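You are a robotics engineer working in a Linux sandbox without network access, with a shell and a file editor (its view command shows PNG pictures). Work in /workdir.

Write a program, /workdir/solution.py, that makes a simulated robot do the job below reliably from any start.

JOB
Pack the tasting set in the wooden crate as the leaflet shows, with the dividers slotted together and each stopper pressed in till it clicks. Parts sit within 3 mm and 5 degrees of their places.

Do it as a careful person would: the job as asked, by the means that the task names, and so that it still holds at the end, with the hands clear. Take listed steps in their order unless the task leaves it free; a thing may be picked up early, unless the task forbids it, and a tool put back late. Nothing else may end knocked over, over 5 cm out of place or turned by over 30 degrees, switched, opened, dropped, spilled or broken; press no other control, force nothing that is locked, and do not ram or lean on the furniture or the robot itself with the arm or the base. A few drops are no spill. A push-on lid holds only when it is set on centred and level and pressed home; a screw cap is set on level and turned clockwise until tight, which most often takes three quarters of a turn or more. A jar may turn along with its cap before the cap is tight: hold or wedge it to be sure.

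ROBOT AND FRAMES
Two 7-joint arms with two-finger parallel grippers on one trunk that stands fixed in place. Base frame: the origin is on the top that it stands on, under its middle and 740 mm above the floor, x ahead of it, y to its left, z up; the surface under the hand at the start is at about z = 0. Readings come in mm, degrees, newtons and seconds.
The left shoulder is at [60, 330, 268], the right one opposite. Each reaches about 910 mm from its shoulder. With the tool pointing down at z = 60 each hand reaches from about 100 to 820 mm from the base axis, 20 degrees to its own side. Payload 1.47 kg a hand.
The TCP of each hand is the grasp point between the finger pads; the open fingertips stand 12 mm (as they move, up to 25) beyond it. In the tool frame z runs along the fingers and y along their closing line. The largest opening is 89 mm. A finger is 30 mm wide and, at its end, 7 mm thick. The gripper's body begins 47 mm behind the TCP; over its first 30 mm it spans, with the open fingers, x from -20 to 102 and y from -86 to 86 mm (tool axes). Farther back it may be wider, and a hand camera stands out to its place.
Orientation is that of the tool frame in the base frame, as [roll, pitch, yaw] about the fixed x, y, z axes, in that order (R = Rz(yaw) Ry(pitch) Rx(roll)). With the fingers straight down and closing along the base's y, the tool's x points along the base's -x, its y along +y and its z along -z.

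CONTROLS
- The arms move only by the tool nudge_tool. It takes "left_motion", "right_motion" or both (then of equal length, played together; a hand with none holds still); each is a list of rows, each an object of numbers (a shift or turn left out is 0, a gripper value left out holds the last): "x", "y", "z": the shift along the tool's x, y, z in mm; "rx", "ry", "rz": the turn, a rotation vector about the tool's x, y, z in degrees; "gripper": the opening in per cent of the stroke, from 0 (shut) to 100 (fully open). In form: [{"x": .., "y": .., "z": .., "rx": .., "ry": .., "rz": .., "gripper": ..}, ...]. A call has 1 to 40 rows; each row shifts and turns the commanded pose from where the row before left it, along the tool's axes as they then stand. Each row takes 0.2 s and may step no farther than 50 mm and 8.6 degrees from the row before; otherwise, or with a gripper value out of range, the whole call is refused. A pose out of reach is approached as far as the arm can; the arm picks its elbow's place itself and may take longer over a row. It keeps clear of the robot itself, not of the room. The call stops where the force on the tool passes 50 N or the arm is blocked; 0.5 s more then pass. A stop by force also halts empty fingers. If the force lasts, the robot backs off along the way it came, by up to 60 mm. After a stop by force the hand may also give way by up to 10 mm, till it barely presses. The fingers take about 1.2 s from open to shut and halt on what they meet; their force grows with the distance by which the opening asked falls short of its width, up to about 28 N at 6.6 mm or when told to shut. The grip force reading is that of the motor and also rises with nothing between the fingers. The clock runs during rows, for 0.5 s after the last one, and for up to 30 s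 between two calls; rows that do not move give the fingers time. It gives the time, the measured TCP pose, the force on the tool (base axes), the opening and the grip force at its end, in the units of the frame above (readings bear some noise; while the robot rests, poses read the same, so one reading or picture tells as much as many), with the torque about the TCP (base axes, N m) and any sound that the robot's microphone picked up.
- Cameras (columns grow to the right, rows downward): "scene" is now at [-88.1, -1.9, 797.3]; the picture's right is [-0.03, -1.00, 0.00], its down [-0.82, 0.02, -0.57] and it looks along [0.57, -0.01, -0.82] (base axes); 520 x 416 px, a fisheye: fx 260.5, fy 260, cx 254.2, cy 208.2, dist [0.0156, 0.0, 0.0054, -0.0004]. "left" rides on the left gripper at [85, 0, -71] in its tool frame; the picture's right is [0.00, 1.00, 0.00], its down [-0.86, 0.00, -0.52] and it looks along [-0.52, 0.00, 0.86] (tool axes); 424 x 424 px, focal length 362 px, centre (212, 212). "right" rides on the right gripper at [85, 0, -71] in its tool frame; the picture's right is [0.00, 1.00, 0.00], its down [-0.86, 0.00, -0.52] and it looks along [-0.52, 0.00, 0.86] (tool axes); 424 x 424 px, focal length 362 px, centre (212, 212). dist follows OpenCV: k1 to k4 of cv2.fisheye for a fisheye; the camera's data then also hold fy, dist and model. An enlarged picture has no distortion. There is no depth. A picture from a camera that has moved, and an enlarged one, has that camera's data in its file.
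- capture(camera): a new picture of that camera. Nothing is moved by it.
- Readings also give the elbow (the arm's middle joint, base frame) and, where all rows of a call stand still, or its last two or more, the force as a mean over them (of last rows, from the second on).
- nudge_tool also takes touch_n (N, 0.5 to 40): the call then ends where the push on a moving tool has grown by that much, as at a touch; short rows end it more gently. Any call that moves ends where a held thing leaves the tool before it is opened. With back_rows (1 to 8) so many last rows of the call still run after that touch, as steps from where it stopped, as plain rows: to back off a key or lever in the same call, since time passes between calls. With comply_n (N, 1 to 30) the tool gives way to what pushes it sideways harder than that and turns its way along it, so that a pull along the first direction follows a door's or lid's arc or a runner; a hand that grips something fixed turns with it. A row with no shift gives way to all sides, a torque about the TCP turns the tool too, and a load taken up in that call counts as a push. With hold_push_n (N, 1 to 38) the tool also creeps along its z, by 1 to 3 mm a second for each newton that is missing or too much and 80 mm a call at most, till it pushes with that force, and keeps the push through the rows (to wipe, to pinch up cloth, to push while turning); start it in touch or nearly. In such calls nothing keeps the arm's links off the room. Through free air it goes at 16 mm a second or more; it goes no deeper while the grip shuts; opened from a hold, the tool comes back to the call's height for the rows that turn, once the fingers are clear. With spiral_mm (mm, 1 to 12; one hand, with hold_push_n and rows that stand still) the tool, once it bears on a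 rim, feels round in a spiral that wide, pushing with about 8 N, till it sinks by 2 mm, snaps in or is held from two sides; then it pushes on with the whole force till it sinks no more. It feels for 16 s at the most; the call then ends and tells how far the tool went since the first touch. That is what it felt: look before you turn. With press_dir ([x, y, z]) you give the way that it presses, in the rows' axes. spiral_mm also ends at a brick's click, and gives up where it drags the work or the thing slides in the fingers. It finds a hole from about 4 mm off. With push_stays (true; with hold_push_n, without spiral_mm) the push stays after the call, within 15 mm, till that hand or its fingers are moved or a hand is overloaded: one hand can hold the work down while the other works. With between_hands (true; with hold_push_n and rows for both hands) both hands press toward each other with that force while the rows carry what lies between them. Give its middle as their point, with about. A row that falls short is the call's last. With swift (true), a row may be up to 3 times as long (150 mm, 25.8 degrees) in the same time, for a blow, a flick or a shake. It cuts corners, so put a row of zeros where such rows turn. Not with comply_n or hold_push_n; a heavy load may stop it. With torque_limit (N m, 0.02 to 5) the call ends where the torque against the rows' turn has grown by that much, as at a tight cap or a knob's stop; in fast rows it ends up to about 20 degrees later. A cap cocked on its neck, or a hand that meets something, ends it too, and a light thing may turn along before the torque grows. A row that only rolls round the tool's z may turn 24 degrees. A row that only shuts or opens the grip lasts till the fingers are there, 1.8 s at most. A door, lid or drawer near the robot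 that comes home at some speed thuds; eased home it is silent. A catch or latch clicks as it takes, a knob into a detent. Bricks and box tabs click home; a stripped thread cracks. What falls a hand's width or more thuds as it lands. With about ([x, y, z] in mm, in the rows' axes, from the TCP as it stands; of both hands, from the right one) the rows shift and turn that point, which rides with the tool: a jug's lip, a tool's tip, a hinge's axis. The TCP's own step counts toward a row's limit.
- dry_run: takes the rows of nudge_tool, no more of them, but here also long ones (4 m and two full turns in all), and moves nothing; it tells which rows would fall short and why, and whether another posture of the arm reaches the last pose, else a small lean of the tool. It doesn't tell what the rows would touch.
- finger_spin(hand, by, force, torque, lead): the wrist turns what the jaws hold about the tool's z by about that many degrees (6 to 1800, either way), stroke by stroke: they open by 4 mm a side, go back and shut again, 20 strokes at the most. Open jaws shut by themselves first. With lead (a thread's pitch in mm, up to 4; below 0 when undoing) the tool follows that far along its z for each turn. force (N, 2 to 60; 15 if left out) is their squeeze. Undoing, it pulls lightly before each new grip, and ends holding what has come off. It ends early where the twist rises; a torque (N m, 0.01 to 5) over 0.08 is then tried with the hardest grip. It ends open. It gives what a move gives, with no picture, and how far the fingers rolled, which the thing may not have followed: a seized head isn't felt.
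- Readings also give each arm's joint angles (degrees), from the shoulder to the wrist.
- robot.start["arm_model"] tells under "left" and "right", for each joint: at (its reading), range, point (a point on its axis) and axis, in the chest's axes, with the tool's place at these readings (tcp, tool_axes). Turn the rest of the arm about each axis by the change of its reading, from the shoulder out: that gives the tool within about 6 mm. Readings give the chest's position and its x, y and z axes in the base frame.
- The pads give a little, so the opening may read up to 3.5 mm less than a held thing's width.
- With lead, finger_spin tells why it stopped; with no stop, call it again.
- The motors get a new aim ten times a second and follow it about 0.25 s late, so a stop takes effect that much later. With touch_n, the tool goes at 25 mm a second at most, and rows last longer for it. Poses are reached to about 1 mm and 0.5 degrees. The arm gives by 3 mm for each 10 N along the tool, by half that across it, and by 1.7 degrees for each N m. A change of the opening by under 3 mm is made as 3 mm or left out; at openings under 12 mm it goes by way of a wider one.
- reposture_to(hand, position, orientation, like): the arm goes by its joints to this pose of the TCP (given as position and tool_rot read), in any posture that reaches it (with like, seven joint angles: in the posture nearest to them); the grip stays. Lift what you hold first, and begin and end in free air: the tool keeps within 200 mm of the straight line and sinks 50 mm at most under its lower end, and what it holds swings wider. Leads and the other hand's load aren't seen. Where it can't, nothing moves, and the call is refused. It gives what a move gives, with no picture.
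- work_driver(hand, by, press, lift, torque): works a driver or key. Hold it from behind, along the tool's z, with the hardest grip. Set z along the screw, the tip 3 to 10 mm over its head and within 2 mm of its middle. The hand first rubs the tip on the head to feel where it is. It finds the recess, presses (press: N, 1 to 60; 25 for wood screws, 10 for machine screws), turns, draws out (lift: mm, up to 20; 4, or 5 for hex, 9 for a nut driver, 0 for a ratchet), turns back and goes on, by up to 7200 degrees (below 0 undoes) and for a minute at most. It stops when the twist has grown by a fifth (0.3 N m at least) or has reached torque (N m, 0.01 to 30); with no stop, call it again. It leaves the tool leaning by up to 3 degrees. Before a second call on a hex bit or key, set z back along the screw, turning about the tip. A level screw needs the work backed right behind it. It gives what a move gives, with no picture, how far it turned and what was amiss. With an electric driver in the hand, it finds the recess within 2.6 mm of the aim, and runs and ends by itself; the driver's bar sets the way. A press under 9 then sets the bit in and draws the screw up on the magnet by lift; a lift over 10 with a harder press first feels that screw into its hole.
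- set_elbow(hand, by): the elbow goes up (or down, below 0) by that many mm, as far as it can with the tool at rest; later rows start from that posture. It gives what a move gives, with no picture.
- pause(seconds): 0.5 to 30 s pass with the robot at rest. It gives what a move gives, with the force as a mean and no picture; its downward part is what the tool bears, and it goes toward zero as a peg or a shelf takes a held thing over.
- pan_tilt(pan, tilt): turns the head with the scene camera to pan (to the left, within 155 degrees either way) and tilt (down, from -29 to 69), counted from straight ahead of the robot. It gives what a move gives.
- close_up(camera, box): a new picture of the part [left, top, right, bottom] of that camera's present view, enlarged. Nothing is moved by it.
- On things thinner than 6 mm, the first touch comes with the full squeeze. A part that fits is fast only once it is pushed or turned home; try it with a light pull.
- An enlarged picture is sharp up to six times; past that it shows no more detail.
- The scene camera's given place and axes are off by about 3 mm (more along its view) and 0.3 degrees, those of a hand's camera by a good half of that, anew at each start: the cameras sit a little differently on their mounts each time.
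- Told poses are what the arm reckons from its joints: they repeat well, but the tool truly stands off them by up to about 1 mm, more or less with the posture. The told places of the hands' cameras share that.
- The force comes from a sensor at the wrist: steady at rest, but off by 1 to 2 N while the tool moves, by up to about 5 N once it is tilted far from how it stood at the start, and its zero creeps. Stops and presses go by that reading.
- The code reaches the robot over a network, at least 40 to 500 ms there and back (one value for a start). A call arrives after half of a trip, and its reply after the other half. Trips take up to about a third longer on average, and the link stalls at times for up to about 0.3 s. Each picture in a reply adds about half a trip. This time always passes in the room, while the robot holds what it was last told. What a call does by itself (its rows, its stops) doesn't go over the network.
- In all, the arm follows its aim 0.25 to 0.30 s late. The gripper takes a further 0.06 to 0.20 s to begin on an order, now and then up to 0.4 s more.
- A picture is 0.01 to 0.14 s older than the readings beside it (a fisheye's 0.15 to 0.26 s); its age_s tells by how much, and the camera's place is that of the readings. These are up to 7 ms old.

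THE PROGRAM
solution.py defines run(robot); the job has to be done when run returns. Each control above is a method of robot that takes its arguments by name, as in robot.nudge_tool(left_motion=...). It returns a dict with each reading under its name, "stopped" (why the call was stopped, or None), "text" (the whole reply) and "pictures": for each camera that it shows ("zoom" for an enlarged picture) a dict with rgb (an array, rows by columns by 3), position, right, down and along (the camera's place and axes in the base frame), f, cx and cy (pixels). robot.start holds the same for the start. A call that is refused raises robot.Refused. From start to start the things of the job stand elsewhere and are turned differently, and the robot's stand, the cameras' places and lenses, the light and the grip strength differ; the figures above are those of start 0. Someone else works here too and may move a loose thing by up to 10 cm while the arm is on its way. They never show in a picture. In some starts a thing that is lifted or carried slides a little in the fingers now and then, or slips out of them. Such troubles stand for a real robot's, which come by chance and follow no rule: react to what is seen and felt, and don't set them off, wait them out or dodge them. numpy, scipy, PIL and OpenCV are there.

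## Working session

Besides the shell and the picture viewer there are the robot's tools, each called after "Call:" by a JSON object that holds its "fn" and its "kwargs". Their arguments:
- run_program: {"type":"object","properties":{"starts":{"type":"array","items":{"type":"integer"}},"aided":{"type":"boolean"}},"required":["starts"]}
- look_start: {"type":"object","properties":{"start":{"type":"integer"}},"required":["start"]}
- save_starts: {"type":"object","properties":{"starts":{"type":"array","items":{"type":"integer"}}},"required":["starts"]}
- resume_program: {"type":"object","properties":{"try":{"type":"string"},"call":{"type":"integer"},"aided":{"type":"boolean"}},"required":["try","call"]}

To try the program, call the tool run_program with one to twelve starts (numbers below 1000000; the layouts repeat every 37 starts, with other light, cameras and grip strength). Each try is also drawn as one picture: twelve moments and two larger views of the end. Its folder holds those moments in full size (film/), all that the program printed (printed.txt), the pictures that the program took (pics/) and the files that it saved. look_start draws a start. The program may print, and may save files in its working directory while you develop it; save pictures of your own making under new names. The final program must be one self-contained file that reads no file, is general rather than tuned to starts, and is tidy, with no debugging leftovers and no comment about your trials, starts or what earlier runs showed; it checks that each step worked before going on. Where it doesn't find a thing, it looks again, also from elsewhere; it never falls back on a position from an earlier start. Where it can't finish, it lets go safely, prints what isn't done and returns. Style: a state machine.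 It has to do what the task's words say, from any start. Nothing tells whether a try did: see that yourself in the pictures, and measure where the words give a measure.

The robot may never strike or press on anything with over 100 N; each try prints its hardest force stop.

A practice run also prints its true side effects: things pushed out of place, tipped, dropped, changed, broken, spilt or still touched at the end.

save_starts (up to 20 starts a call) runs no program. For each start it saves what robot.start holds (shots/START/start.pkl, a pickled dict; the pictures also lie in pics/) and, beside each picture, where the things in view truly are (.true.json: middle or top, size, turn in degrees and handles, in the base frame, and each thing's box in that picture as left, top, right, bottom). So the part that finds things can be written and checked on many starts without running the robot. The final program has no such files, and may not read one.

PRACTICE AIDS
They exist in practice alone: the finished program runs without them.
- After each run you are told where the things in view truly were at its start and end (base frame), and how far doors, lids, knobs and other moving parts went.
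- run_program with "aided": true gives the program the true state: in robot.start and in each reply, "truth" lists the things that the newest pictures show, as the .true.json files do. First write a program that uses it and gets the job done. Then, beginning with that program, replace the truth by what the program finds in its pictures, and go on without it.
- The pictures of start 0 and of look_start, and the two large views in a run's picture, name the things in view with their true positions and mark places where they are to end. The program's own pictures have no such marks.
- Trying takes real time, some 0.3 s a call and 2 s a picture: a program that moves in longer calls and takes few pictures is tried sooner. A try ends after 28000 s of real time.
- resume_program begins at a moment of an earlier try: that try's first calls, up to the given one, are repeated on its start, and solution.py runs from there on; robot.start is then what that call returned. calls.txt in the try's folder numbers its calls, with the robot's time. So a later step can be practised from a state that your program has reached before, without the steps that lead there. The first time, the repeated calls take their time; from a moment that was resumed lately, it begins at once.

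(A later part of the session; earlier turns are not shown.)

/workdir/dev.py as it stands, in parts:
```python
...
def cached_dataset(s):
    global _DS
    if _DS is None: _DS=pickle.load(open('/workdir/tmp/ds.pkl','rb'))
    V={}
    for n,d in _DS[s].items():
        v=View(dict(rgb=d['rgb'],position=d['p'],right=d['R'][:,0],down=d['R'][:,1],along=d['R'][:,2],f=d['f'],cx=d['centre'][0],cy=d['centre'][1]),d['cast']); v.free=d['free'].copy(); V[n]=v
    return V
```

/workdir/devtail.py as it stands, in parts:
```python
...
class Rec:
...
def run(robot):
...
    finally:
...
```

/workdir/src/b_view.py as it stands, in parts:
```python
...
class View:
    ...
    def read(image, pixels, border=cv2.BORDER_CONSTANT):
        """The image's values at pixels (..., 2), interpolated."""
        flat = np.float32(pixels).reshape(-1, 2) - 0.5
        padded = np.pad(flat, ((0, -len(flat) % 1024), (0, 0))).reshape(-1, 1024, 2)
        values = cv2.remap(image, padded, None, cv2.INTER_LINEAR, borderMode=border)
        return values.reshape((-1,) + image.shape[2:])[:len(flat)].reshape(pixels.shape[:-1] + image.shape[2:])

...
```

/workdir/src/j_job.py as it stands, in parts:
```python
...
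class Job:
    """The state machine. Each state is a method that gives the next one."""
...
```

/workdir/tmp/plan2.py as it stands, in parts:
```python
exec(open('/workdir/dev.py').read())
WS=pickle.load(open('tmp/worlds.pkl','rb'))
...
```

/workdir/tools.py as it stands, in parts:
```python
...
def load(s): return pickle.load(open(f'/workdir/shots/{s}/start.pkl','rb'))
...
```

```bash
            self.arms.rest()
            self.exit = None

    def let_go(self):
        grasp, self.grasp = self.grasp, None
        self.arms.grip(self.hand, grasp.opening - 2)
        self.back_off()

    # ------------------------------------------------------------ looking

    def views_from(self, poses, at=None, half=0.0):
        shots = []
        for pose in poses:
            self.travel(pose, gap=STROKE)
            shots.append(self.eyes.shoot(self.hand, at, half))
        return shots

    def close_views(self, solid):
        poses = self.planner.viewpoints(self.hand, solid.p, 3)
        return [self.eyes.develop(shot) for shot in self.views_from(poses, solid.p, 4 * solid.shape.half)]

    def identify(self, views, sure, region=TABLE):
        """Find the solids that are still to be packed, beyond those that are sure."""
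        world = self.world
        for view in views:
            view.hide(world.leaflet.out([x * X + up * LEAFLET_UP for x in (-200, 200) for up in (15, LEAFLET_LENGTH)]))
        finder = Finder(views, world.ground, region)
        for solid in world.contents() + sure:
            finder.explain(solid)
        world.loose = list(sure)
        for colour in (*reversed(COLOURS), "brown"):
            while shapes := [shape for shape, tint in world.unseen() if tint == colour]:
                solid = finder.next(shapes, colour)
                if solid is None:
                    break
                finder.explain(solid)
                world.loose.append(solid)

    def check_free(self, view, point, but=None):
        """Make sure that no unknown glass or bottle stands near a point."""
        finder = Finder([view], self.world.ground, (point[:2] - 90, point[:2] + 90))
        for solid in self.world.loose + self.world.contents() + [but] * (but is not None):
            finder.explain(solid, 6.0)
        for colour in COLOURS:
            stranger = finder.next([GLASS, BOTTLE], colour)
            if stranger and stranger.fit > GOOD_FIT and showing(view, stranger)[0] > 0.6:
                raise Trouble(f"a {stranger} has been put near by")

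    def find_again(self, thing):
        """Fit a thing anew, from the hand that is about to take it."""
        view = self.eyes.look(self.hand)
        if isinstance(thing, Divider):
            seen, value = fit_divider([view, self.eyes.look("scene", thing.p, 170)], thing)
            if value < DIVIDER_FIT:
                raise Trouble(f"the {thing} is no longer there")
            return seen
        views = [self.eyes.look(self.hand, thing.p, 40)] if thing.shape is STOPPER else [view]
        seen, value = track(views, thing, self.world.ground)
        if value < SEEN_FIT:
            raise Trouble(f"the {thing} is no longer there")
        self.check_free(view, thing.p, seen)
        return seen

    def sight_grasp(self, view):
        """Fit the held solid, which may have slid or turned between the pads."""
        tool, thing = self.arms.tool(self.hand), self.grasp.thing
        if abs(self.arms.gap(self.hand) - self.grasp.width) > 5:
            raise Trouble(f"the {thing} is no longer held as it was")
        if isinstance(thing, Solid):
            solid = thing.moved(tool)
            views = [self.eyes.look(self.hand, solid.p, 28)] if solid.shape is STOPPER else [view]
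            x, y, z = tool.R.T
            fits = [fit_solid(views, solid, [1.5 * wide * x, 0.5 * y, 1.5 * wide * z], [rad(1) * x, rad(3) * wide * y], sizes)
                    for wide, sizes in ((1, (2.0, 0.7)), (4, (4.0, 2.0, 0.7)))]
            solid, value = max(fits, key=lambda fit: fit[1] + 0.05 * (fit is fits[0]))
            if value > SEEN_FIT:
                self.grasp = replace(self.grasp, thing=solid.moved(tool.inverse()))

    def crate_views(self, views):
        """The views, without what lies over the crate."""
        things = self.world.contents() + ([self.grasp.thing.moved(self.arms.tool(self.hand))] if self.grasp else [])
        views = [copy(view) for view in views]
        for view in views:
            view.free = view.free.copy()
            for thing in things:
                skin = thing.skin()
                view.hide(skin[skin[:, 2] > RIM - 5])
        return views

    def sight_crate(self, view):
        """Fit the crate anew; tells whether it was still about where it had been."""
        world, edges = self.world, grid_edges(self.world.seated)
        near, scene = self.crate_views([view, self.eyes.look("scene", world.crate.p, 250)])
        crate, value = fit_crate([scene], world.crate, edges=edges)
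        if value < CRATE_FIT or dist(crate.p, world.crate.p) > 4:
            crate, value = find_crate([scene])
            if value < CRATE_FIT:
                raise Trouble("the crate can't be seen")
        if dist(crate.p, world.crate.p) < 6 and near.sees(crate.out(edges[:, :3])).mean() > 0.2:
            crate, value = fit_crate([near], world.crate, (3, 1.5, 0.8), edges)
        moved, world.crate = dist(crate.p, world.crate.p), crate
        return moved < 6

    def sight_packed(self, views, place):
        """Fit a solid that stands in the crate."""
        solid, value = fit_solid(views, self.world.packed[place].moved(self.world.crate), 2 * np.eye(3)[:2], [], floor=RIM)
        if value < SEEN_FIT:
            raise Trouble(f"the {solid} doesn't stand in its cell")
        self.world.packed[place] = solid.moved(self.world.crate.inverse())

    def is_centred(self, place):
        return dist(self.world.packed[place].p, place.p) < CENTRED or self.tries["centre", place] >= 2

    # ------------------------------------------------------------ states: taking stock

    def begin(self):
        for self.hand in SIDE:
            self.travel(PARKED[self.hand], gap=STROKE, floor=275)
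        return self.survey

    def survey(self):
        """Find the crate and what stands around it with the scene camera."""
        world, eyes = self.world, self.eyes
        self.use(None)
        for pan, tilt in HEAD_POSES:
            eyes.turn_head(pan, tilt)
            scene = eyes.calibrate([eyes.shoot("scene", np.array([320.0, y, 0]), 350) for y in (230, -240)])
            (world.crate, crate_fit), (world.mat, mat_fit) = find_crate(scene), find_mat(scene)
            if crate_fit > CRATE_FIT and mat_fit > 0.1:
                break
        else:
            raise Trouble("the crate can't be found")
        world.leaflet = find_leaflet(scene, world.mat)[0]
        self.use("right")
        views = eyes.calibrate(self.views_from(TOURS[0]))
        world.mat = fit_mat(views, world.mat)[0]
        world.crate = fit_crate(self.crate_views(views), world.crate, (5, 2.5, 0.8), grid_edges(world.seated))[0]
        correction = register(scene, world.crate, world.mat)
        eyes.correction = correction @ eyes.correction
        for view in scene:
            view.pose = correction @ view.pose
        self.views = views + scene
        world.leaflet, world.stand = find_leaflet(self.views, world.mat)[0], find_stand(self.views, world.mat)[0]
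        cloth = find_cloth(self.views)
        world.cloth = cKDTree(cloth) if len(cloth) else None
        return self.take_stock

    def take_stock(self):
        """Find the bottles, stoppers and glasses; look closer at doubtful ones, and from elsewhere for missing ones."""
        world, views, inspected = self.world, self.views, []
        known = [solid for solid in world.loose if solid.fit > GOOD_FIT]
        fits = [track(views, solid, world.ground) for solid in known]
        sure = [seen for solid, (seen, value) in zip(known, fits) if value > GOOD_FIT and dist(seen.p, solid.p) < 2]
        self.identify(views, sure)
        if world.unseen():
            views += [self.eyes.develop(shot) for shot in self.views_from(TOURS[1])]
            self.identify(views, sure)
        for _ in range(2):
            doubtful = [solid for solid in world.loose if solid not in sure and (solid.shape is STOPPER or solid.fit < GOOD_FIT)
                        and all(dist(solid.p, other.p) > 20 for other in inspected)]
            if doubtful:
                for solid in sorted(doubtful, key=lambda solid: solid.p[1]):
                    views += self.close_views(solid)
                inspected += doubtful
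                self.identify(views, [solid for solid in world.loose if solid not in doubtful])
        for solid in list(world.loose):
            for place in world.places_for(solid):
                if solid.tilt < rad(10) and dist(world.crate.into(solid.p), place.p) < 10:
                    world.loose.remove(solid)
                    world.packed[place] = replace(place, p=np.append(world.crate.into(solid.p)[:2], place.p[2]))
        self.reviewed = False
        return self.find_rack if len(world.seated) < len(DIVIDER_SEATS) else self.choose

    def find_rack(self):
        world = self.world
        self.use("left")
        lengths = [seat.length for seat in DIVIDER_SEATS[len(world.seated):]]
        x, y, _ = world.mat.out([-265, 0, 0])
        views = [self.eyes.look("scene", np.array([x, y, 30]), 220)]
        views += self.eyes.calibrate(self.views_from([camera_pose(x, y - 125, 275, 90, 62), camera_pose(x - 110, y, 300, 10, 66)]))
        world.racked = find_dividers(views, world.mat, lengths)
        if world.racked:
            world.rack = Pose(world.mat.out([-265, 0, MAT_TOP]), world.mat.R)
        if len(world.racked) < len(lengths):
            self.place = DIVIDER_SEATS[len(world.seated)]      # one may have slipped into its seat
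            return self.tamp_divider
        return self.choose

    # ------------------------------------------------------------ states: choosing

    def goal(self, place, thing):
        """Where the held thing is brought for a place, and how far it then still goes down."""
        crate = self.world.crate
        if isinstance(thing, Divider):
            return replace(place, pose=crate @ place.pose.shifted(28 * Z)), 28.0
        sink = 5.0 if thing.shape is STOPPER else 1.0
        goal = (stopper_on(self.world.packed[place]) if thing.shape is STOPPER else place).moved(crate)
        return replace(goal, p=goal.p + sink * Z), sink

    def choose(self):
        """Plan the leaflet's next step."""
        world = self.world
        if len(world.seated) < len(DIVIDER_SEATS):
            seat = DIVIDER_SEATS[len(world.seated)]
            return self.plan_for([(divider, seat) for divider in world.racked if divider.length == seat.length], ["left"])
        for self.place in BOTTLE_PLACES:
            if self.place in world.corked - world.pressed and self.tries["press", self.place] < MOST_TRIES:
                return self.press_stopper
        for shape in (BOTTLE, STOPPER, GLASS):
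            options = [(solid, places[0]) for solid in world.loose if solid.shape is shape for places in [world.places_for(solid)]
                       if places and self.tries["take", places[0], shape] < MOST_TRIES]
            if options:
                options.sort(key=lambda option: (option[0].tilt > rad(10), dist(option[0].p, world.crate.p)))
                return self.plan_for(options, ["right", "left"])
        return None if self.reviewed else self.review

    def plan_for(self, options, hands):
        """Take the first of these things that can be brought to its place, or nearer to it; else clear the way to one."""
        for thing, place in options:
            stages = [(0, [self.goal(place, thing)[0]])]
            plan = self.planner.best_plan(hands, thing, stages + self.planner.resting_goals(thing))
            if plan:
                self.plan, self.place = plan, place if plan.put.target is stages[0][1][0] else None
                self.tries["take", place, getattr(thing, "shape", None)] += 1
                return self.take
        for thing, _ in options:
            for other in sorted(self.world.loose, key=lambda other: dist(other.p, thing.p))[1:4]:
                plan = dist(other.p, thing.p) < 170 and self.planner.best_plan(hands, other, self.planner.resting_goals(other, thing))
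                if plan and self.tries["clear", thing] < 3:
                    self.plan, self.place = plan, None
                    self.tries["clear", thing] += 1
                    return self.take
        for thing, place in options:
            self.tries["take", place, getattr(thing, "shape", None)] += 3
        raise Trouble("nothing of this step can be reached")

    # ------------------------------------------------------------ states: moving a thing

    def take(self):
        plan, arms, world = self.plan, self.arms, self.world
        self.use(plan.hand)
        self.travel(plan.pick.above, plan.pick.q, plan.grasp.opening)
        things = world.racked if isinstance(plan.pick.target, Divider) else world.loose
        index = things.index(plan.pick.target)
        things[index] = thing = self.find_again(plan.pick.target)
        pick = plan.pick = self.planner.station(self.hand, [thing], plan.grasp, thing, 0.0, slanted=True)
        if pick is None:
            return self.choose
        if not self.is_at(pick.above):
            return self.take
        del things[index]
        if self.go_in(pick, pick.pose):
            arms.shift(self.hand, [6 * pick.way])
            if dist(arms.tool(self.hand).p, pick.pose.p) > 4:
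                self.planner.failed.append(pick.pose)
                raise Trouble(f"the fingers met something on their way to the {thing}")
        arms.grip(self.hand, 0)
        if abs(arms.gap(self.hand) - plan.grasp.width + 0.7) > 2.5:
            arms.grip(self.hand, plan.grasp.opening)
            self.planner.failed.append(pick.pose)
            raise Trouble(f"the fingers didn't get hold of the {thing}")
        self.grasp = replace(plan.grasp, width=arms.gap(self.hand))
        self.back_off()
        self.sight_grasp(self.eyes.look(self.hand))
        return self.carry

    def put_station(self):
        goal = self.goal(self.place, self.grasp.thing)[0] if self.place else self.plan.put.target
        station = self.planner.station(self.hand, [goal], self.grasp, None, 0.0)
        if station is None:
            raise Trouble(f"the {self.grasp.thing} can't be put there as it is held")
        return station

    def carry(self):
        """Bring the held thing over its goal, and make sure of both."""
        thing = self.grasp.thing
        put = self.put_station()
        self.travel(put.above, put.q)
        view = self.eyes.look(self.hand)
        self.sight_grasp(view)
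        if self.place is None:
            self.check_free(view, put.target.p, self.grasp.thing.moved(self.arms.tool(self.hand)))
        elif not self.sight_crate(view):
            return self.carry
        elif self.place in self.world.packed:
            self.sight_packed([view], self.place)
        self.plan.put = self.put_station()
        if not self.is_at(self.plan.put.above):
            return self.carry
        if self.place is None:
            return self.set_down
        return self.seat_divider if isinstance(thing, Divider) else self.seat_stopper if thing.shape is STOPPER else self.seat_solid

    def seat(self, tolerance):
        """Lower the held thing into its place and let go; if it lands too high, lift it again."""
        if self.lower(self.plan.put, self.goal(self.place, self.grasp.thing)[1]) < tolerance:
            self.let_go()
            return True
        self.back_off()
        self.tries["seat", self.place] += 1
        if self.tries["seat", self.place] % 3 == 0:
            raise Trouble(f"the {self.grasp.thing} doesn't go in")
        return False

    def seat_divider(self):
        return self.tamp_divider if self.seat(20) else self.carry

    def seat_solid(self):
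        if not self.seat(6):
            return self.carry
        world, view = self.world, self.eyes.look(self.hand)
        world.packed[self.place], self.reviewed = self.place, False
        self.sight_crate(view)
        self.sight_packed([view], self.place)
        return self.choose if self.is_centred(self.place) else self.set_again

    def seat_stopper(self):
        if not self.seat(8.5):
            return self.carry
        self.world.corked.add(self.place)
        return self.choose

    def set_down(self):
        """Leave the held thing on the table, to take it anew."""
        world, put = self.world, self.plan.put
        thing = put.target
        if isinstance(thing, Divider):
            self.lower(put, 0.0)
            self.let_go()
            return self.survey
        drop = thing.lowest - world.ground(thing.p[None])[0]
        if self.lower(put, drop) > drop + 6:
            self.back_off()
            raise Trouble(f"the {thing} lands on something")
        self.let_go()
        thing = replace(thing, p=thing.p - drop * Z)
        if thing.tilt < rad(10):
            world.loose.append(thing)
            return self.choose
        count = len(world.loose)
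        self.identify(self.close_views(thing), world.loose, (thing.p[:2] - 100, thing.p[:2] + 100))
        if len(world.loose) == count:
            raise Trouble(f"the {thing} has rolled away")
        return self.choose

    def set_again(self):
        """Take a solid that stands off the middle of its cell, to set it in once more."""
        self.tries["centre", self.place] += 1
        solid = self.world.packed.pop(self.place).moved(self.world.crate)
        self.world.loose.append(solid)
        self.plan = self.planner.best_plan(["right", "left"], solid, [(0, [self.goal(self.place, solid)[0]])])
        return self.take if self.plan else self.survey

    # ------------------------------------------------------------ states: pressing

    def feel_top(self, top, touch):
        """Come down on a point with shut fingers; gives how far above it they were stopped."""
        station = self.planner.press_station(self.hand, top)
        if station is None:
            raise Trouble("the fingers can't be brought there")
        if not self.is_at(station.above):
            self.travel(station.above, station.q)
        self.arms.grip(self.hand, 0)
        return self.lower(station, 0.0, touch)

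    def tamp_divider(self):
        """Press a divider home, and feel that its top is level with the rim."""
        top = self.world.crate.out(self.place.pose.out(DIVIDER_HEIGHT * Z))
        height = self.feel_top(top, 9.0)
        self.back_off()
        if abs(height) > 2.5:
            raise Trouble(f"the {self.place} isn't in its seat")
        self.world.seated.append(self.place)
        return self.choose

    def press_stopper(self):
        """Press in small steps till it clicks, while keeping the fingers from dragging the bottle."""
        world, arms = self.world, self.arms
        self.tries["press", self.place] += 1
        self.use(self.hand or "right")
        stopper = stopper_on(world.packed[self.place].moved(world.crate))
        station = self.planner.press_station(self.hand, stopper.along(STOPPER.half))
        self.travel(station.above, station.q, 40.0)
        self.sight_crate(self.eyes.look(self.hand))
        stopper = stopper_on(world.packed[self.place].moved(world.crate))
        stopper, value = fit_solid([self.eyes.look(self.hand, stopper.p, 40)], stopper, 2 * np.eye(3)[:2], [])
        if value < SEEN_FIT:
            world.corked.remove(self.place)
            raise Trouble("the stopper isn't on its bottle")
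        unloaded = arms.push(self.hand)
        height = self.feel_top(stopper.along(STOPPER.half), 3.0)
        aim, shifts, clicked = arms.tool(self.hand).p, [], False
        while not clicked and arms.push(self.hand) - unloaded < 36 and len(shifts) < 16 and height > -3:
            drift = (arms.tool(self.hand).p - aim) * [1, 1, 0]
            shifts.append(-2.5 * Z - (0.7 * drift - 0.5 * (shifts[-1] * [1, 1, 0] if shifts else 0)).clip(-1.5, 1.5))
            arms.shift(self.hand, shifts[-1:])
            clicked = "snap" in arms.readings["text"] or "click" in arms.readings["text"]
        arms.shift(self.hand, [-shift for shift in reversed(shifts)])
        self.back_off()
        if clicked:
            world.pressed.add(self.place)
        self.reviewed = False
        return self.choose

    # ------------------------------------------------------------ states: ending and recovering

    def review(self):
        """Look the crate over from several sides."""
        world = self.world
        self.use("right")
        edges, views = grid_edges(world.seated), []
        for pose in self.planner.viewpoints(self.hand, world.crate.p + CRATE_HEIGHT * Z, 3):
            views.append(self.eyes.develop(*self.views_from([pose])))
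            self.sight_crate(views[-1])
            views[-1].pose = world.crate.inverse() @ views[-1].pose
        for view in views:
            view.pose = world.crate @ view.pose
        for self.place in list(world.packed):
            self.sight_packed(views, self.place)
        for self.place in world.packed:
            if not self.is_centred(self.place):
                return self.set_again
        self.reviewed = True
        return self.survey if world.unseen() and self.tries["search"] < 2 and not self.tries.update(["search"]) else None

    def recover(self):
        """Get the fingers out, put down what they still hold, and look at everything anew."""
        arms = self.arms
        arms.rest()
        if self.grasp and arms.gap(self.hand) < 0.5 * self.grasp.width:
            self.grasp = None
        self.back_off()
        if self.grasp is None:
            return self.survey
        self.place = None
        self.plan.put = self.planner.refuge(self.hand, self.grasp, self.plan.pick)
        self.travel(self.plan.put.above, self.plan.put.q)
        return self.set_down

    def finish(self):
        world = self.world
        try:
            if self.grasp:
                self.travel(self.plan.pick.above, self.plan.pick.q)
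                self.lower(self.plan.pick, 0.0)
                self.let_go()
            self.back_off()
            self.use(None)
        except (Trouble, self.robot.Refused) as trouble:
            print(f"The hand could not be cleared: {trouble}")
        undone = ([f"{seat} not seated" for seat in DIVIDER_SEATS if seat not in world.seated]
                  + [f"{place} not packed" for place in BOTTLE_PLACES + GLASS_PLACES if place not in world.packed]
                  + [f"{place} not centred" for place, solid in world.packed.items() if dist(solid.p, place.p) > 3]
                  + [f"stopper of the {place} not clicked in" for place in BOTTLE_PLACES if place not in world.pressed])
        print("Not done: " + ", ".join(undone) if undone else "The tasting set is packed.")


def run(robot):
    Job(robot).run()
E
python3 - <<'E'
def sub(f,a,b,n=1):
    s=open(f).read(); assert s.count(a)>=1,(f,a); open(f,'w').write(s.replace(a,b) if n==0 else s.replace(a,b,n))
sub('src/a_geometry.py',"from dataclasses import","from copy import copy\nfrom dataclasses import")
sub('src/d_fixtures.py',"    return Pose(row[:3], turn(row[3:]))","    return eye @ Pose(row[:3], turn(row[3:])) @ eye.inverse()")
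f='src/e_solids.py'
sub(f,"GOOD_FIT = 0.38      # the edge score of a solid that is really there","GOOD_FIT = 0.38      # the edge score of a solid that is surely there\nSEEN_FIT = 0.25      # and of one that is seen where it was expected")
sub(f,'''    def explain(self, solid):
        self.known.append(solid)
        for view, left in zip(self.views, self.left):
            left[solid.silhouette(view, 1.5)] = 0''','''    def explain(self, solid, margin=1.5):
        self.known.append(solid)
        for view, left in zip(self.views, self.left):
            left[solid.silhouette(view, margin)] = 0''')
sub(f,'''def resting(rows, stance, ground):''','''def track(views, solid, ground):
    """Fit a solid that rests as before, but may have shifted and turned a little."""
    floor = RIM if ground(solid.p[None])[0] == FLOOR and solid.shape is not STOPPER else -10.0
    return fit_solid(views, solid, 3 * np.eye(3)[:2], [rad(6) * Z] * (abs(solid.axis[2]) < 0.99), (3.0, 1.5, 0.7), floor)


def resting(rows, stance, ground):''')
sub(f,"np.column_stack([rows[:, :2], ground(rows) + height])","np.column_stack([rows[:, :2], ground(rows, rise == UP) + height])")
sub(f,'''            views, images = zip(*[pair for pair in zip(self.views, evidence) if pair[0].sees(near).any()])
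''','''            chosen = [i for i, view in enumerate(self.views) if view.sees(near).any() or view.sees(seed[None]).any()]
            views, images = [self.views[i] for i in chosen], [evidence[i] for i in chosen]
''')
f='src/g_world.py'
sub(f,'''    def wanted(self):
        """The shapes and colours of the solids that are not packed yet."""
        return Counter([(place.shape, place.colour) for place in BOTTLE_PLACES + GLASS_PLACES if place not in self.packed]
                       + [(STOPPER, "brown")] * (len(BOTTLE_PLACES) - len(self.corked)))

    def ground(self, points):
        """The height of what a thing would rest on at these places."""''','''    def unseen(self):
        """The shapes and colours of the solids that are neither packed nor known to lie about."""
        wanted = Counter([(place.shape, place.colour) for place in BOTTLE_PLACES + GLASS_PLACES if place not in self.packed]
                         + [(STOPPER, "brown")] * (len(BOTTLE_PLACES) - len(self.corked)))
        return wanted - Counter((solid.shape, solid.colour) for solid in self.loose)

    def places_for(self, solid):
        """The free places for a solid, the nearest first; a stopper's are those of the open bottles."""
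        if solid.shape is STOPPER:
            return [place for place in reversed(BOTTLE_PLACES) if place in self.packed and place not in self.corked]
        free = [place for place in BOTTLE_PLACES + GLASS_PLACES
                if place not in self.packed and (place.shape, place.colour) == (solid.shape, solid.colour)]
        return sorted(free, key=lambda place: dist(self.crate.out(place.p), solid.p) > PITCH / 2)

    def ground(self, points, upright=True):
        """The height of what a thing would rest on at these places; only upright ones go into holes and cells."""''')
sub(f,'''        return np.select([in_hole, on(self.stand, STAND_HALF), on(self.crate, CRATE_INSIDE), on(self.mat, MAT_HALF)],
                         [MAT_TOP + STAND_HEIGHT - CORK_LENGTH + 1, MAT_TOP + STAND_HEIGHT, FLOOR, MAT_TOP], 0.0)''','''        return np.select([in_hole & upright, on(self.stand, STAND_HALF), on(self.crate, CRATE_INSIDE), on(self.mat, MAT_HALF)],
                         [MAT_TOP + STAND_HEIGHT - CORK_LENGTH + 1, MAT_TOP + STAND_HEIGHT, FLOOR if upright else RIM - 1, MAT_TOP], 0.0)''')
sub(f,'''    def spots(self, without, count):
        """Free, level places on which a thing can be set down."""''','''    def spots(self, without, count, shun=None):
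        """Free, level places on which a thing can be set down, away from the one to shun."""''')
sub(f,"        spots = []\n","        if shun is not None:\n            merit[np.linalg.norm(grid - shun.p, axis=1) < 200] = -np.inf\n        spots = []\n")
f='src/h_plan.py'
sub(f,"[(18.5, x, 2.8, 7) for x in (11.5, -11.5)]","[(16.5, x, 2.5, 7) for x in (12, -12)]")
sub(f,'''    def station(self, hand, targets, grasp, without, least=1.5):
        """The best station for any of the targets, with at least that much room for the hand."""''','''    def station(self, hand, targets, grasp, without, least=1.5, slanted=False):
        """The best station for any of the targets, with at least that much room; its way is upright or slanted with the tool."""''')
sub(f,"if 0.2 < lean[i] < 1.1]","if slanted and 0.2 < lean[i] < 1.1]")
sub(f,"        for pose in self.failed:","        cost += 3 * (np.linalg.norm(R - self.arms.tool(hand).R, axis=(1, 2)) > 0.2)\n        for pose in self.failed:")
s=open(f).read(); a=s.index("    def plan(self"); b=s.index("    def viewpoints")
s=s[:a]+'''    def press_station(self, hand, top):
        """A station at which the shut fingertips are at this point."""
        spot = Solid(STOPPER, "", top - STOPPER.half * Z, Z)
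        tips = Solid(STOPPER, "", (tip_reach(0) + STOPPER.half) * Z, -Z)
        return self.station(hand, [spot], Grasp(tips, 0.0), spot, -20.0)

    def plan(self, hand, thing, goals, limit):
        """The best way, below a cost limit, to bring a thing to one of the goals, which all have the same tilt."""
        if isinstance(thing, Divider):
            options = [(0.0, divider_grasp(thing.length))]
        else:
            options = [(grasp.cost + LEAN_COST * sum((math.acos(-grasp.thing.axis[2]) - end.tilt) ** 2 for end in (thing, goals[0])),
                        replace(grasp, thing=replace(grasp.thing, colour=thing.colour)))
                       for grasp in self.grasps[thing.shape] if grasp.lever * math.sin(thing.tilt) < 33]
        best = None
        for bound, grasp in sorted(options, key=lambda option: option[0]):
            if bound + SLACK > limit:
                break
            pick = self.station(hand, [thing], grasp, thing, slanted=True)
            put = pick and grasp.cost + pick.cost < limit and self.station(hand, goals, grasp, thing)
            if put and Plan(hand, grasp, pick, put).cost < limit:
                best = Plan(hand, grasp, pick, put)
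                limit = best.cost
        return best

    def best_plan(self, hands, thing, stages):
        """The best plan for any of the stages: sets of goals, each with the cost of what is then left to do."""
        best, least = None, 100.0
        for later, goals in stages:
            for extra, hand in zip((later, later + 8), hands):
                plan = self.plan(hand, thing, goals, least - extra)
                if plan:
                    best, least = plan, plan.cost + extra
        return best

    def resting_goals(self, solid, shun=None):
        """Stages on the table: standing, and lying or a little above that."""
        spots = self.world.spots(solid, 5, shun) if isinstance(solid, Solid) else []
        if not spots:
            return []
        height, rise = solid.shape.stances[1]
        axes = math.cos(rise) * heading(np.radians(np.arange(90, 271, 45))) + math.sin(rise) * Z
        return ([(20, [replace(solid, p=spot + (solid.shape.half + 1) * Z, axis=Z) for spot in spots])]
                + [(42 + drop, [replace(solid, p=spot + (height + drop) * Z, axis=axis) for spot in spots[:3] for axis in axes])
                   for drop in ((1, 6, 11) if solid.shape is STOPPER else (1,))])

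    def refuge(self, hand, grasp, pick):
        """A station at which to get rid of a held thing: on a free spot, or else where it was taken."""
        for _, goals in self.resting_goals(grasp.thing.moved(pick.pose)):
            station = self.station(hand, goals, grasp, None, 0.0)
            if station:
                return station
        return pick

'''+s[b:]
s=s.replace("    cost: float = 0.0\n\n    @property\n    def opening","    cost: float = 0.0\n    lever: float = 0.0  # from the thing's middle to the pads\n\n    @property\n    def opening")
s=s.replace("cost + 0.12 * abs(height * axis[0])))","cost + 0.12 * abs(height * axis[0]), abs(height)))")
s=s.replace("READY =","SLACK = 10.0            # a plan is looked for only if it may save this much\nREADY =")
open(f,'w').write(s)
E
cat > build.py <<'E'
"build.py [final] [KEY=VALUE ...]"
import sys,glob
s=''.join(open(f).read().rstrip('\n')+'\n' for f in sorted(glob.glob('/workdir/src/*.py')))
import re
s=re.sub(r'\n+(# -{60,})',r'\n\n\n\1',s)
if 'final' not in sys.argv:
    s+='\n\nOPT=dict(%s)\n'%','.join(a for a in sys.argv[1:] if '=' in a)+open('/workdir/devtail.py').read()
open('/workdir/solution.py','w').write(s); compile(s,'solution.py','exec'); print(len(s.splitlines()),'lines')
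E
cat > devtail.py <<'E'
import pickle, time, traceback
np.set_printoptions(precision=1,suppress=True,linewidth=200)
class Rec:
    def __init__(s,robot):
        s.r=robot; s.start=robot.start; s.Refused=robot.Refused; s.calls=[]; s.truth=None; s.clock=0; s.f=open('log.txt','w'); s.wall=0
        s.first=s.strip(robot.start,True)
    def strip(s,r,keep=False):
        r=dict(r)
        if r.get('pictures') and not keep: r['pictures']={k:{a:b for a,b in v.items() if a!='rgb'} for k,v in r['pictures'].items()}
        return r
    def log(s,*a): print('%d/%.0f'%(len(s.calls),s.clock),*a,file=s.f,flush=True)
    def __getattr__(s,name):
        def call(**kw):
            try: r=getattr(s.r,name)(**kw)
            except s.Refused as e:
                s.calls.append((name,kw,str(e))); s.log('REFUSED',name,e); raise
            s.calls.append((name,kw,s.strip(r))); s.clock=r.get('clock',s.clock)
            if r.get('truth'): s.truth=r['truth']
            if name=='dry_run' and 'every row is in reach' not in r['text']: s.log('  DRY',r['text'][:300].replace('\n',' '))
            if name=='reposture_to': s.log('  REPOSTURE',kw['hand'])
            if 'heard' in r.get('text',''): s.log('  ',[l for l in r['text'].split('\n') if 'heard' in l])
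            return r
        return call
def instrument(rec,job):
    G=globals()
    def near(x):
        name=str(x).replace('glass','shot glass')
        p=x.p+(22.5*Z if isinstance(x,Divider) else 0)
        c=[t for t in rec.truth or [] if t['name']==name]
        if not c: return ''
        t=min(c,key=lambda t:dist(t['centre'],p)); return 'err %s tilt %s'%(p-t['centre'],t.get('tilt'))
    def d(x): return '%s %s'%(x,x.p)+(' yaw %.1f'%np.degrees(x.pose.yaw) if isinstance(x,Divider) else ' ax %s'%np.round(x.axis,2).tolist())
    def hook(owner,name,after):
        f=owner[name] if isinstance(owner,dict) else getattr(owner,name); f=getattr(f,'orig',f)
        def g(*a,**k):
            r=f(*a,**k); after(r,*a,**k); return r
        g.__name__=name; g.orig=f
        if isinstance(owner,dict): owner[name]=g
        else: setattr(owner,name,g)
    def state(name):
        f=getattr(job,name)
        def g():
            rec.log('STATE',name,'cpu %.0f'%time.process_time())
            if OPT.get('stop')==name: return None
            try: return f()
            except Trouble as e: rec.log('TROUBLE',name,e); raise
        g.__name__=name; setattr(job,name,g)
    for n in 'begin survey take_stock find_rack choose take carry seat_divider seat_solid seat_stopper set_down set_again tamp_divider press_stopper review recover'.split():
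        if hasattr(job,n): state(n)
    import sys
    caller=lambda: sys._getframe(3).f_code.co_name
    hook(G,'fit_crate',lambda r,*a,**k: rec.log('  crate',caller(),r[0].p[:2],'%.1f q%.2f'%(np.degrees(r[0].yaw),r[1]),[np.array(t['centre'][:2]) for t in rec.truth or [] if 'crate' in t['name']]))
    hook(G,'find_mat',lambda r,*a,**k: rec.log('  mat',r[0].p[:2],'q%.2f'%r[1]))
    hook(G,'fit_divider',lambda r,*a,**k: caller() in ('find_again','sight_grasp') and rec.log('  div',d(r[0]),'q%.2f'%r[1],near(r[0])))
    hook(G,'find_dividers',lambda r,*a,**k: rec.log('  rack',[d(x) for x in r]))
    hook(G,'fit_solid',lambda r,v,x,*a,**k: caller() not in ('settle',) and rec.log('  fit',caller(),d(r[0]),'moved',r[0].p-x.p,'%.0fdeg q%.2f'%(np.degrees(math.acos(min(1,r[0].axis@x.axis))),r[1]),near(r[0])))
    hook(job,'identify',lambda r,v,sure,*a: rec.log('  identify',len(v),'views; unseen',[(s.name,c) for s,c in job.world.unseen()],*['\n      %s q%.2f %s'%(d(x),x.fit,near(x)) for x in job.world.loose if x not in sure]))
    def plan(p,hands,thing,stages):
        rec.log('  plan',d(thing),p and '%s b%.0f w%.0f c%.0f/%.0f/%.0f lean %.0f/%.0f way %s to %s'%(p.hand,0 if isinstance(thing,Divider) else np.degrees(math.atan2(p.grasp.thing.axis[0],-p.grasp.thing.axis[2])),p.grasp.width,p.grasp.cost,p.pick.cost,p.put.cost,*[np.degrees(np.arccos(-x.pose.R[2,2].clip(-1,1))) for x in (p.pick,p.put)],p.pick.way,d(p.put.target)))
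    hook(job.planner,'best_plan',plan)
    hook(job.planner,'route',lambda r,h,g,*a: r is None and rec.log('  NO ROUTE',job.arms.tool(h).p,g.p))
    def trav(r,pose,q=None,*a,**k):
        h=job.hand; q=posture(h,pose.p,pose.R)[0] if q is None else q; e=np.degrees(job.arms.joints(h)-q)
        if abs(e).max()>15: rec.log('  drift',h,e.round(),np.degrees(q).round())
    hook(job,'travel',trav)
    hook(job,'lower',lambda r,*a,**k: rec.log('  lower %.1f'%r,'xy',(job.arms.tool(job.hand).p-a[0].pose.p)[:2],'F',job.arms.readings[job.hand+'_wrist_force']))
    hook(job.arms,'grip',lambda r,h,g: g==0 and rec.log('  gap',job.arms.gap(h)))
    hook(job,'sight_packed',lambda r,v,p: rec.log('  offset',p,(job.world.packed[p].p-p.p)[:2]))
def run(robot):
    rec=Rec(robot); job=Job(rec); instrument(rec,job)
    try: job.run()
    except Exception: traceback.print_exc(); rec.log(traceback.format_exc())
    finally:
        if not OPT.get('replay'): pickle.dump((rec.first,rec.calls),open('calls.pkl','wb'))
        print('calls',len(rec.calls),'clock',rec.clock,'cpu %.0f'%time.process_time())
E
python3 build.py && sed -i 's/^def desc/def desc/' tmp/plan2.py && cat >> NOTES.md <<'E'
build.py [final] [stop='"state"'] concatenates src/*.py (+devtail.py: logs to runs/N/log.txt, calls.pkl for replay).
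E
```

```text
2131 lines
```

Call:
{"fn": "run_program", "kwargs": {"starts": [0], "aided": true}}

```text
start 0: the program ran to its end; ended at 173 s after 120 calls; force stops 0; side effects: none; picture: runs/015_start0/film.png
truly, at the start (base frame, mm): wooden crate middle [315.0, 130.0, 35.0], turned -90.0 degrees; long divider middle [355.0, 398.0, 32.0], turned -90.0 degrees; long divider middle [395.0, 398.0, 32.0], turned -90.0 degrees; short divider middle [235.0, 390.0, 32.0], turned -90.0 degrees; short divider middle [275.0, 390.0, 32.0], turned -90.0 degrees; short divider middle [315.0, 390.0, 32.0], turned -90.0 degrees; blue bottle middle [309.0, -264.0, 57.0], turned 121.0 degrees; blue shot glass middle [180.0, -100.0, 39.0], turned -58.0 degrees; blue shot glass middle [272.0, -108.0, 39.0], turned -18.0 degrees; blue shot glass middle [363.0, -172.0, 39.0], turned -92.0 degrees; green bottle middle [383.0, -264.0, 57.0], turned -152.0 degrees; green shot glass middle [77.0, -59.0, 30.0], turned 83.0 degrees; green shot glass middle [314.0, -35.0, 39.0], turned 107.0 degrees; green shot glass middle [394.0, -106.0, 39.0], turned 90.0 degrees; orange bottle middle [232.0, -249.0, 57.0], turned -92.0 degrees; orange shot glass middle [394.0, -42.0, 39.0], turned 90.0 degrees
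truly, at the end (base frame, mm): wooden crate middle [315.0, 130.0, 35.0], turned -90.0 degrees; long divider middle [355.0, 398.0, 32.0], turned -90.0 degrees; long divider middle [395.0, 398.0, 32.0], turned -90.0 degrees; short divider middle [275.0, 390.0, 32.0], turned -90.0 degrees; short divider middle [315.0, 390.0, 32.0], turned -90.0 degrees; blue bottle middle [309.0, -264.0, 57.0], turned 121.0 degrees; blue shot glass middle [180.0, -100.0, 39.0], turned -58.0 degrees; blue shot glass middle [272.0, -108.0, 39.0], turned -18.0 degrees; blue shot glass middle [363.0, -172.0, 39.0], turned -92.0 degrees; green bottle middle [383.0, -264.0, 57.0], turned -152.0 degrees; green shot glass middle [77.0, -59.0, 30.0], turned 83.0 degrees; green shot glass middle [314.0, -35.0, 39.0], turned 107.0 degrees; green shot glass middle [394.0, -106.0, 39.0], turned 90.0 degrees; orange bottle middle [232.0, -249.0, 57.0], turned -92.0 degrees; orange shot glass middle [394.0, -42.0, 39.0], turned 90.0 degrees; orange shot glass middle [23.0, -165.0, 30.0], turned 30.0 degrees
Trouble in state take_stock: no way leads there
Traceback (most recent call last):
  File "solution.py", line 2127, in run
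    try: job.run()
         ~~~~~~~^^
  File "solution.py", line 1531, in run
    state = state()
  File "solution.py", line 2101, in g
    try: return f()
                ~^^
  File "solution.py", line 1746, in take_stock
    fits = [track(views, solid, world.ground) for solid in known]
            ~~~~~^^^^^^^^^^^^^^^^^^^^^^^^^^^^
  File "solution.py", line 797, in track
    return fit_solid(views, solid, 3 * np.eye(3)[:2], [rad(6) * Z] * (abs(solid.axis[2]) < 0.99), (3.0, 1.5, 0.7), floor)
                                                      ~~~~~~~~~~~~~^~~~~~~~~~~~~~~~~~~~~~~~~~~~~
TypeError: can't multiply sequence by non-int of type 'numpy.bool'
calls 120 clock 172.9 cpu 21
```

```bash
cd /workdir && wc -l src/*.py | tail -12; cut -c1-220 runs/015_start0/log.txt | head -70; ls runs/015_start0/pics | head -5; cat > replay.py <<'E'
"replay(run, upto): runs the present src against a recorded try; stops (raising Stop) at call number upto or where the calls diverge"
import sys,os,glob,pickle; sys.path.insert(0,'/workdir')
exec(open('/workdir/dev.py').read())
OPT=dict(replay=1); exec(open('/workdir/devtail.py').read())
class Stop(BaseException): pass
class Fake:
    class Refused(Exception): pass
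    def __init__(s,run,upto=None):
        s.dir=glob.glob('/workdir/runs/%s*'%run)[0]; s.start,s.calls=pickle.load(open(s.dir+'/calls.pkl','rb')); s.i=0; s.upto=upto
        s.files=sorted(f for f in glob.glob(s.dir+'/pics/*.png') if not os.path.basename(f).startswith('000'))
        s.pic={}; k=0
        for i,(n,kw,r) in enumerate(s.calls):
            if isinstance(r,dict) and r.get('pictures'):
                for c in r['pictures']:
                    if k<len(s.files): s.pic[i,c]=s.files[k]
                    k+=1
    def reply(s,i):
        r=dict(s.calls[i][2])
        if r.get('pictures'): r['pictures']={c:dict(v,rgb=np.array(Image.open(s.pic[i,c]).convert('RGB'))) for c,v in r['pictures'].items()}
        return r
    def __getattr__(s,name):
        def call(**kw):
            if s.i==s.upto or s.i>=len(s.calls): raise Stop('end')
            n,k,r=s.calls[s.i]
            if n!=name: raise Stop('diverged at %d: %s was %s'%(s.i,name,n))
            s.i+=1
            if isinstance(r,str): raise s.Refused(r)
            return s.reply(s.i-1)
        return call
def replay(run,upto=None):
    os.chdir('/workdir/tmp'); fake=Fake(run,upto); rec=Rec(fake); job=Job(rec); instrument(rec,job)
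    try: job.run()
    except Stop as e: print('stopped:',e,fake.i)
    os.chdir('/workdir'); return job,fake
E
```

```text
  127 src/a_geometry.py
  151 src/b_view.py
  159 src/c_robot.py
  138 src/d_fixtures.py
  300 src/e_solids.py
   81 src/f_dividers.py
  139 src/g_world.py
  234 src/h_plan.py
  157 src/i_arm.py
  565 src/j_job.py
 2051 total
0/0 STATE begin cpu 0
13/32   drift right [ 49.  -9. -30.  -1. -21.   6.  26.] [ -61.  -37.    0.  129.    0.   88. -111.]
13/32 STATE survey cpu 1
19/39   drift right [ 49.  -9. -30.  -1. -21.   6.  26.] [ -61.  -37.    0.  129.    0.   88. -111.]
24/41   crate find_crate [320.1 134.6] -89.8 q0.63 [array([315., 130.])]
24/41   mat [311.3 133.2] q0.21
37/64   drift right [-21.  -0.  20.  -0.   3.   0.  -2.] [ -0.  -6.   0. 107.  -0.  70.   0.]
44/72   drift right [-40.  -0.  40.   0.   1.   0.  -1.] [ 39.  -1.   1. 103.  -9.  69.  43.]
51/80   drift right [-53.   2.  55.  -0.  -3.   1.   2.] [69.  2.  1. 97. -9. 79. 72.]
56/86   drift right [-28.  -4.  17.  -0.  15.   0. -16.] [ 49. -44.   2. 136.  -6.  82.  51.]
61/92   drift right [ 27.  -4. -17.  -0. -17.   1.  18.] [-21. -49.  -1. 141.   4.  76. -22.]
62/92   crate survey [314.4 129.9] -90.2 q0.59 [array([315., 130.])]
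62/92 STATE take_stock cpu 6
62/92   identify 8 views; unseen [] 
      blue bottle [ 307.1 -263.3   56.5] ax [0.0, 0.0, 1.0] q0.50 err [-1.9  0.7 -0.5] tilt 0 
      blue glass [179.3 -99.8  39. ] ax [0.0, 0.0, 1.0] q0.56 err [-0.7  0.2  0. ] tilt 0 
      blue glass [ 271.3 -107.9   39. ] ax [0.0, 0.0, 1.0] q0.54 err [-0.7  0.1  0. ] tilt 0 
      blue glass [ 361.7 -172.1   39. ] ax [0.0, 0.0, 1.0] q0.50 err [-1.3 -0.1  0. ] tilt 0 
      green bottle [ 382.3 -264.3   56.5] ax [0.0, 0.0, 1.0] q0.54 err [-0.7 -0.3 -0.5] tilt 0 
      green glass [313.  -34.8  39. ] ax [0.0, 0.0, 1.0] q0.57 err [-1.   0.2  0. ] tilt 0 
      green glass [ 392.4 -106.3   39. ] ax [0.0, 0.0, 1.0] q0.55 err [-1.6 -0.3  0. ] tilt 0 
      green glass [ 76.4 -59.2  30. ] ax [0.0, 0.0, 1.0] q0.53 err [-0.6 -0.2  0. ] tilt 0 
      orange bottle [ 231.6 -248.3   56.5] ax [0.0, 0.0, 1.0] q0.54 err [-0.4  0.7 -0.5] tilt 0 
      orange glass [ 306.1 -170.4   39. ] ax [0.0, 0.0, 1.0] q0.54 err [ -87.9 -128.4    0. ] tilt 0 
      orange glass [392.5 -42.2  39. ] ax [0.0, 0.0, 1.0] q0.45 err [-1.5 -0.2  0. ] tilt 0 
      orange glass [  22.1 -164.7   30. ] ax [0.0, 0.0, 1.0] q0.51 err [-0.9  0.3  0. ] tilt 0 
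      stopper [137.6  57.1  12. ] ax [0.0, 0.0, 1.0] q0.44  
      stopper [194.5  34.4  21. ] ax [0.0, 0.0, 1.0] q0.39  
      stopper [96.6  2.5 12. ] ax [0.0, 0.0, 1.0] q0.56 
63/92   DRY right hand would fall short: row 22 (row 22: the arm would meet the other arm; short by 30.0 mm and 5.0 degrees; no clear posture reaches the last pose from here; it does with the tool turned by [-7.0, 13.0, 
65/106   REPOSTURE right
66/106   DRY right hand would fall short: row 17, 18 (row 17: the arm would meet the other arm; short by 5.0 mm and 1.0 degrees; no clear posture reaches the last pose from here; it does with the tool turned by [-7.0, 13
66/106 TROUBLE take_stock no way leads there
66/106 STATE recover cpu 15
67/107 STATE survey cpu 15
73/119   drift right [ 67. -18. -37.  -2. -31.  13.  37.] [ -61.  -37.    0.  129.    0.   88. -111.]
78/121   crate find_crate [314.1 129.8] -90.0 q0.64 [array([315., 130.])]
78/121   mat [304.7 129.6] q0.25
98/149   drift right [-28.  -0.  27.   0.   1.  -0.  -1.] [ 39.  -1.   1. 103.  -9.  69.  43.]
105/157   drift right [-42.   1.  43.  -0.  -2.   0.   1.] [69.  2.  1. 97. -9. 79. 72.]
112/165   drift right [-19.  -2.  12.   0.  10.  -0. -11.] [ 49. -44.   2. 136.  -6.  82.  51.]
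119/173   drift right [ 36.  -5. -21.  -1. -22.   4.  23.] [-21. -49.  -1. 141.   4.  76. -22.]
120/173   crate survey [314.5 129.8] -90.2 q0.60 [array([315., 130.])]
120/173 STATE take_stock cpu 21
120/173 Traceback (most recent call last):
  File "solution.py", line 2127, in run
    try: job.run()
         ~~~~~~~^^
  File "solution.py", line 1531, in run
    state = state()
  File "solution.py", line 2101, in g
    try: return f()
                ~^^
  File "solution.py", line 1746, in take_stock
    fits = [track(views, solid, world.ground) for solid in known]
            ~~~~~^^^^^^^^^^^^^^^^^^^^^^^^^^^^
  File "solution.py", line 797, in track
    return fit_solid(views, solid, 3 * np.eye(3)[:2], [rad(6) * Z] * (abs(solid.axis[2]) < 0.99), (3.0, 1.5, 0.7), floor)
                                                      ~~~~~~~~~~~~~^~~~~~~~~~~~~~~~~~~~~~~~~~~~~
TypeError: can't multiply sequence by non-int of type 'numpy.bool'

000_left.json
000_left.png
000_right.json
000_right.png
000_scene.json
```

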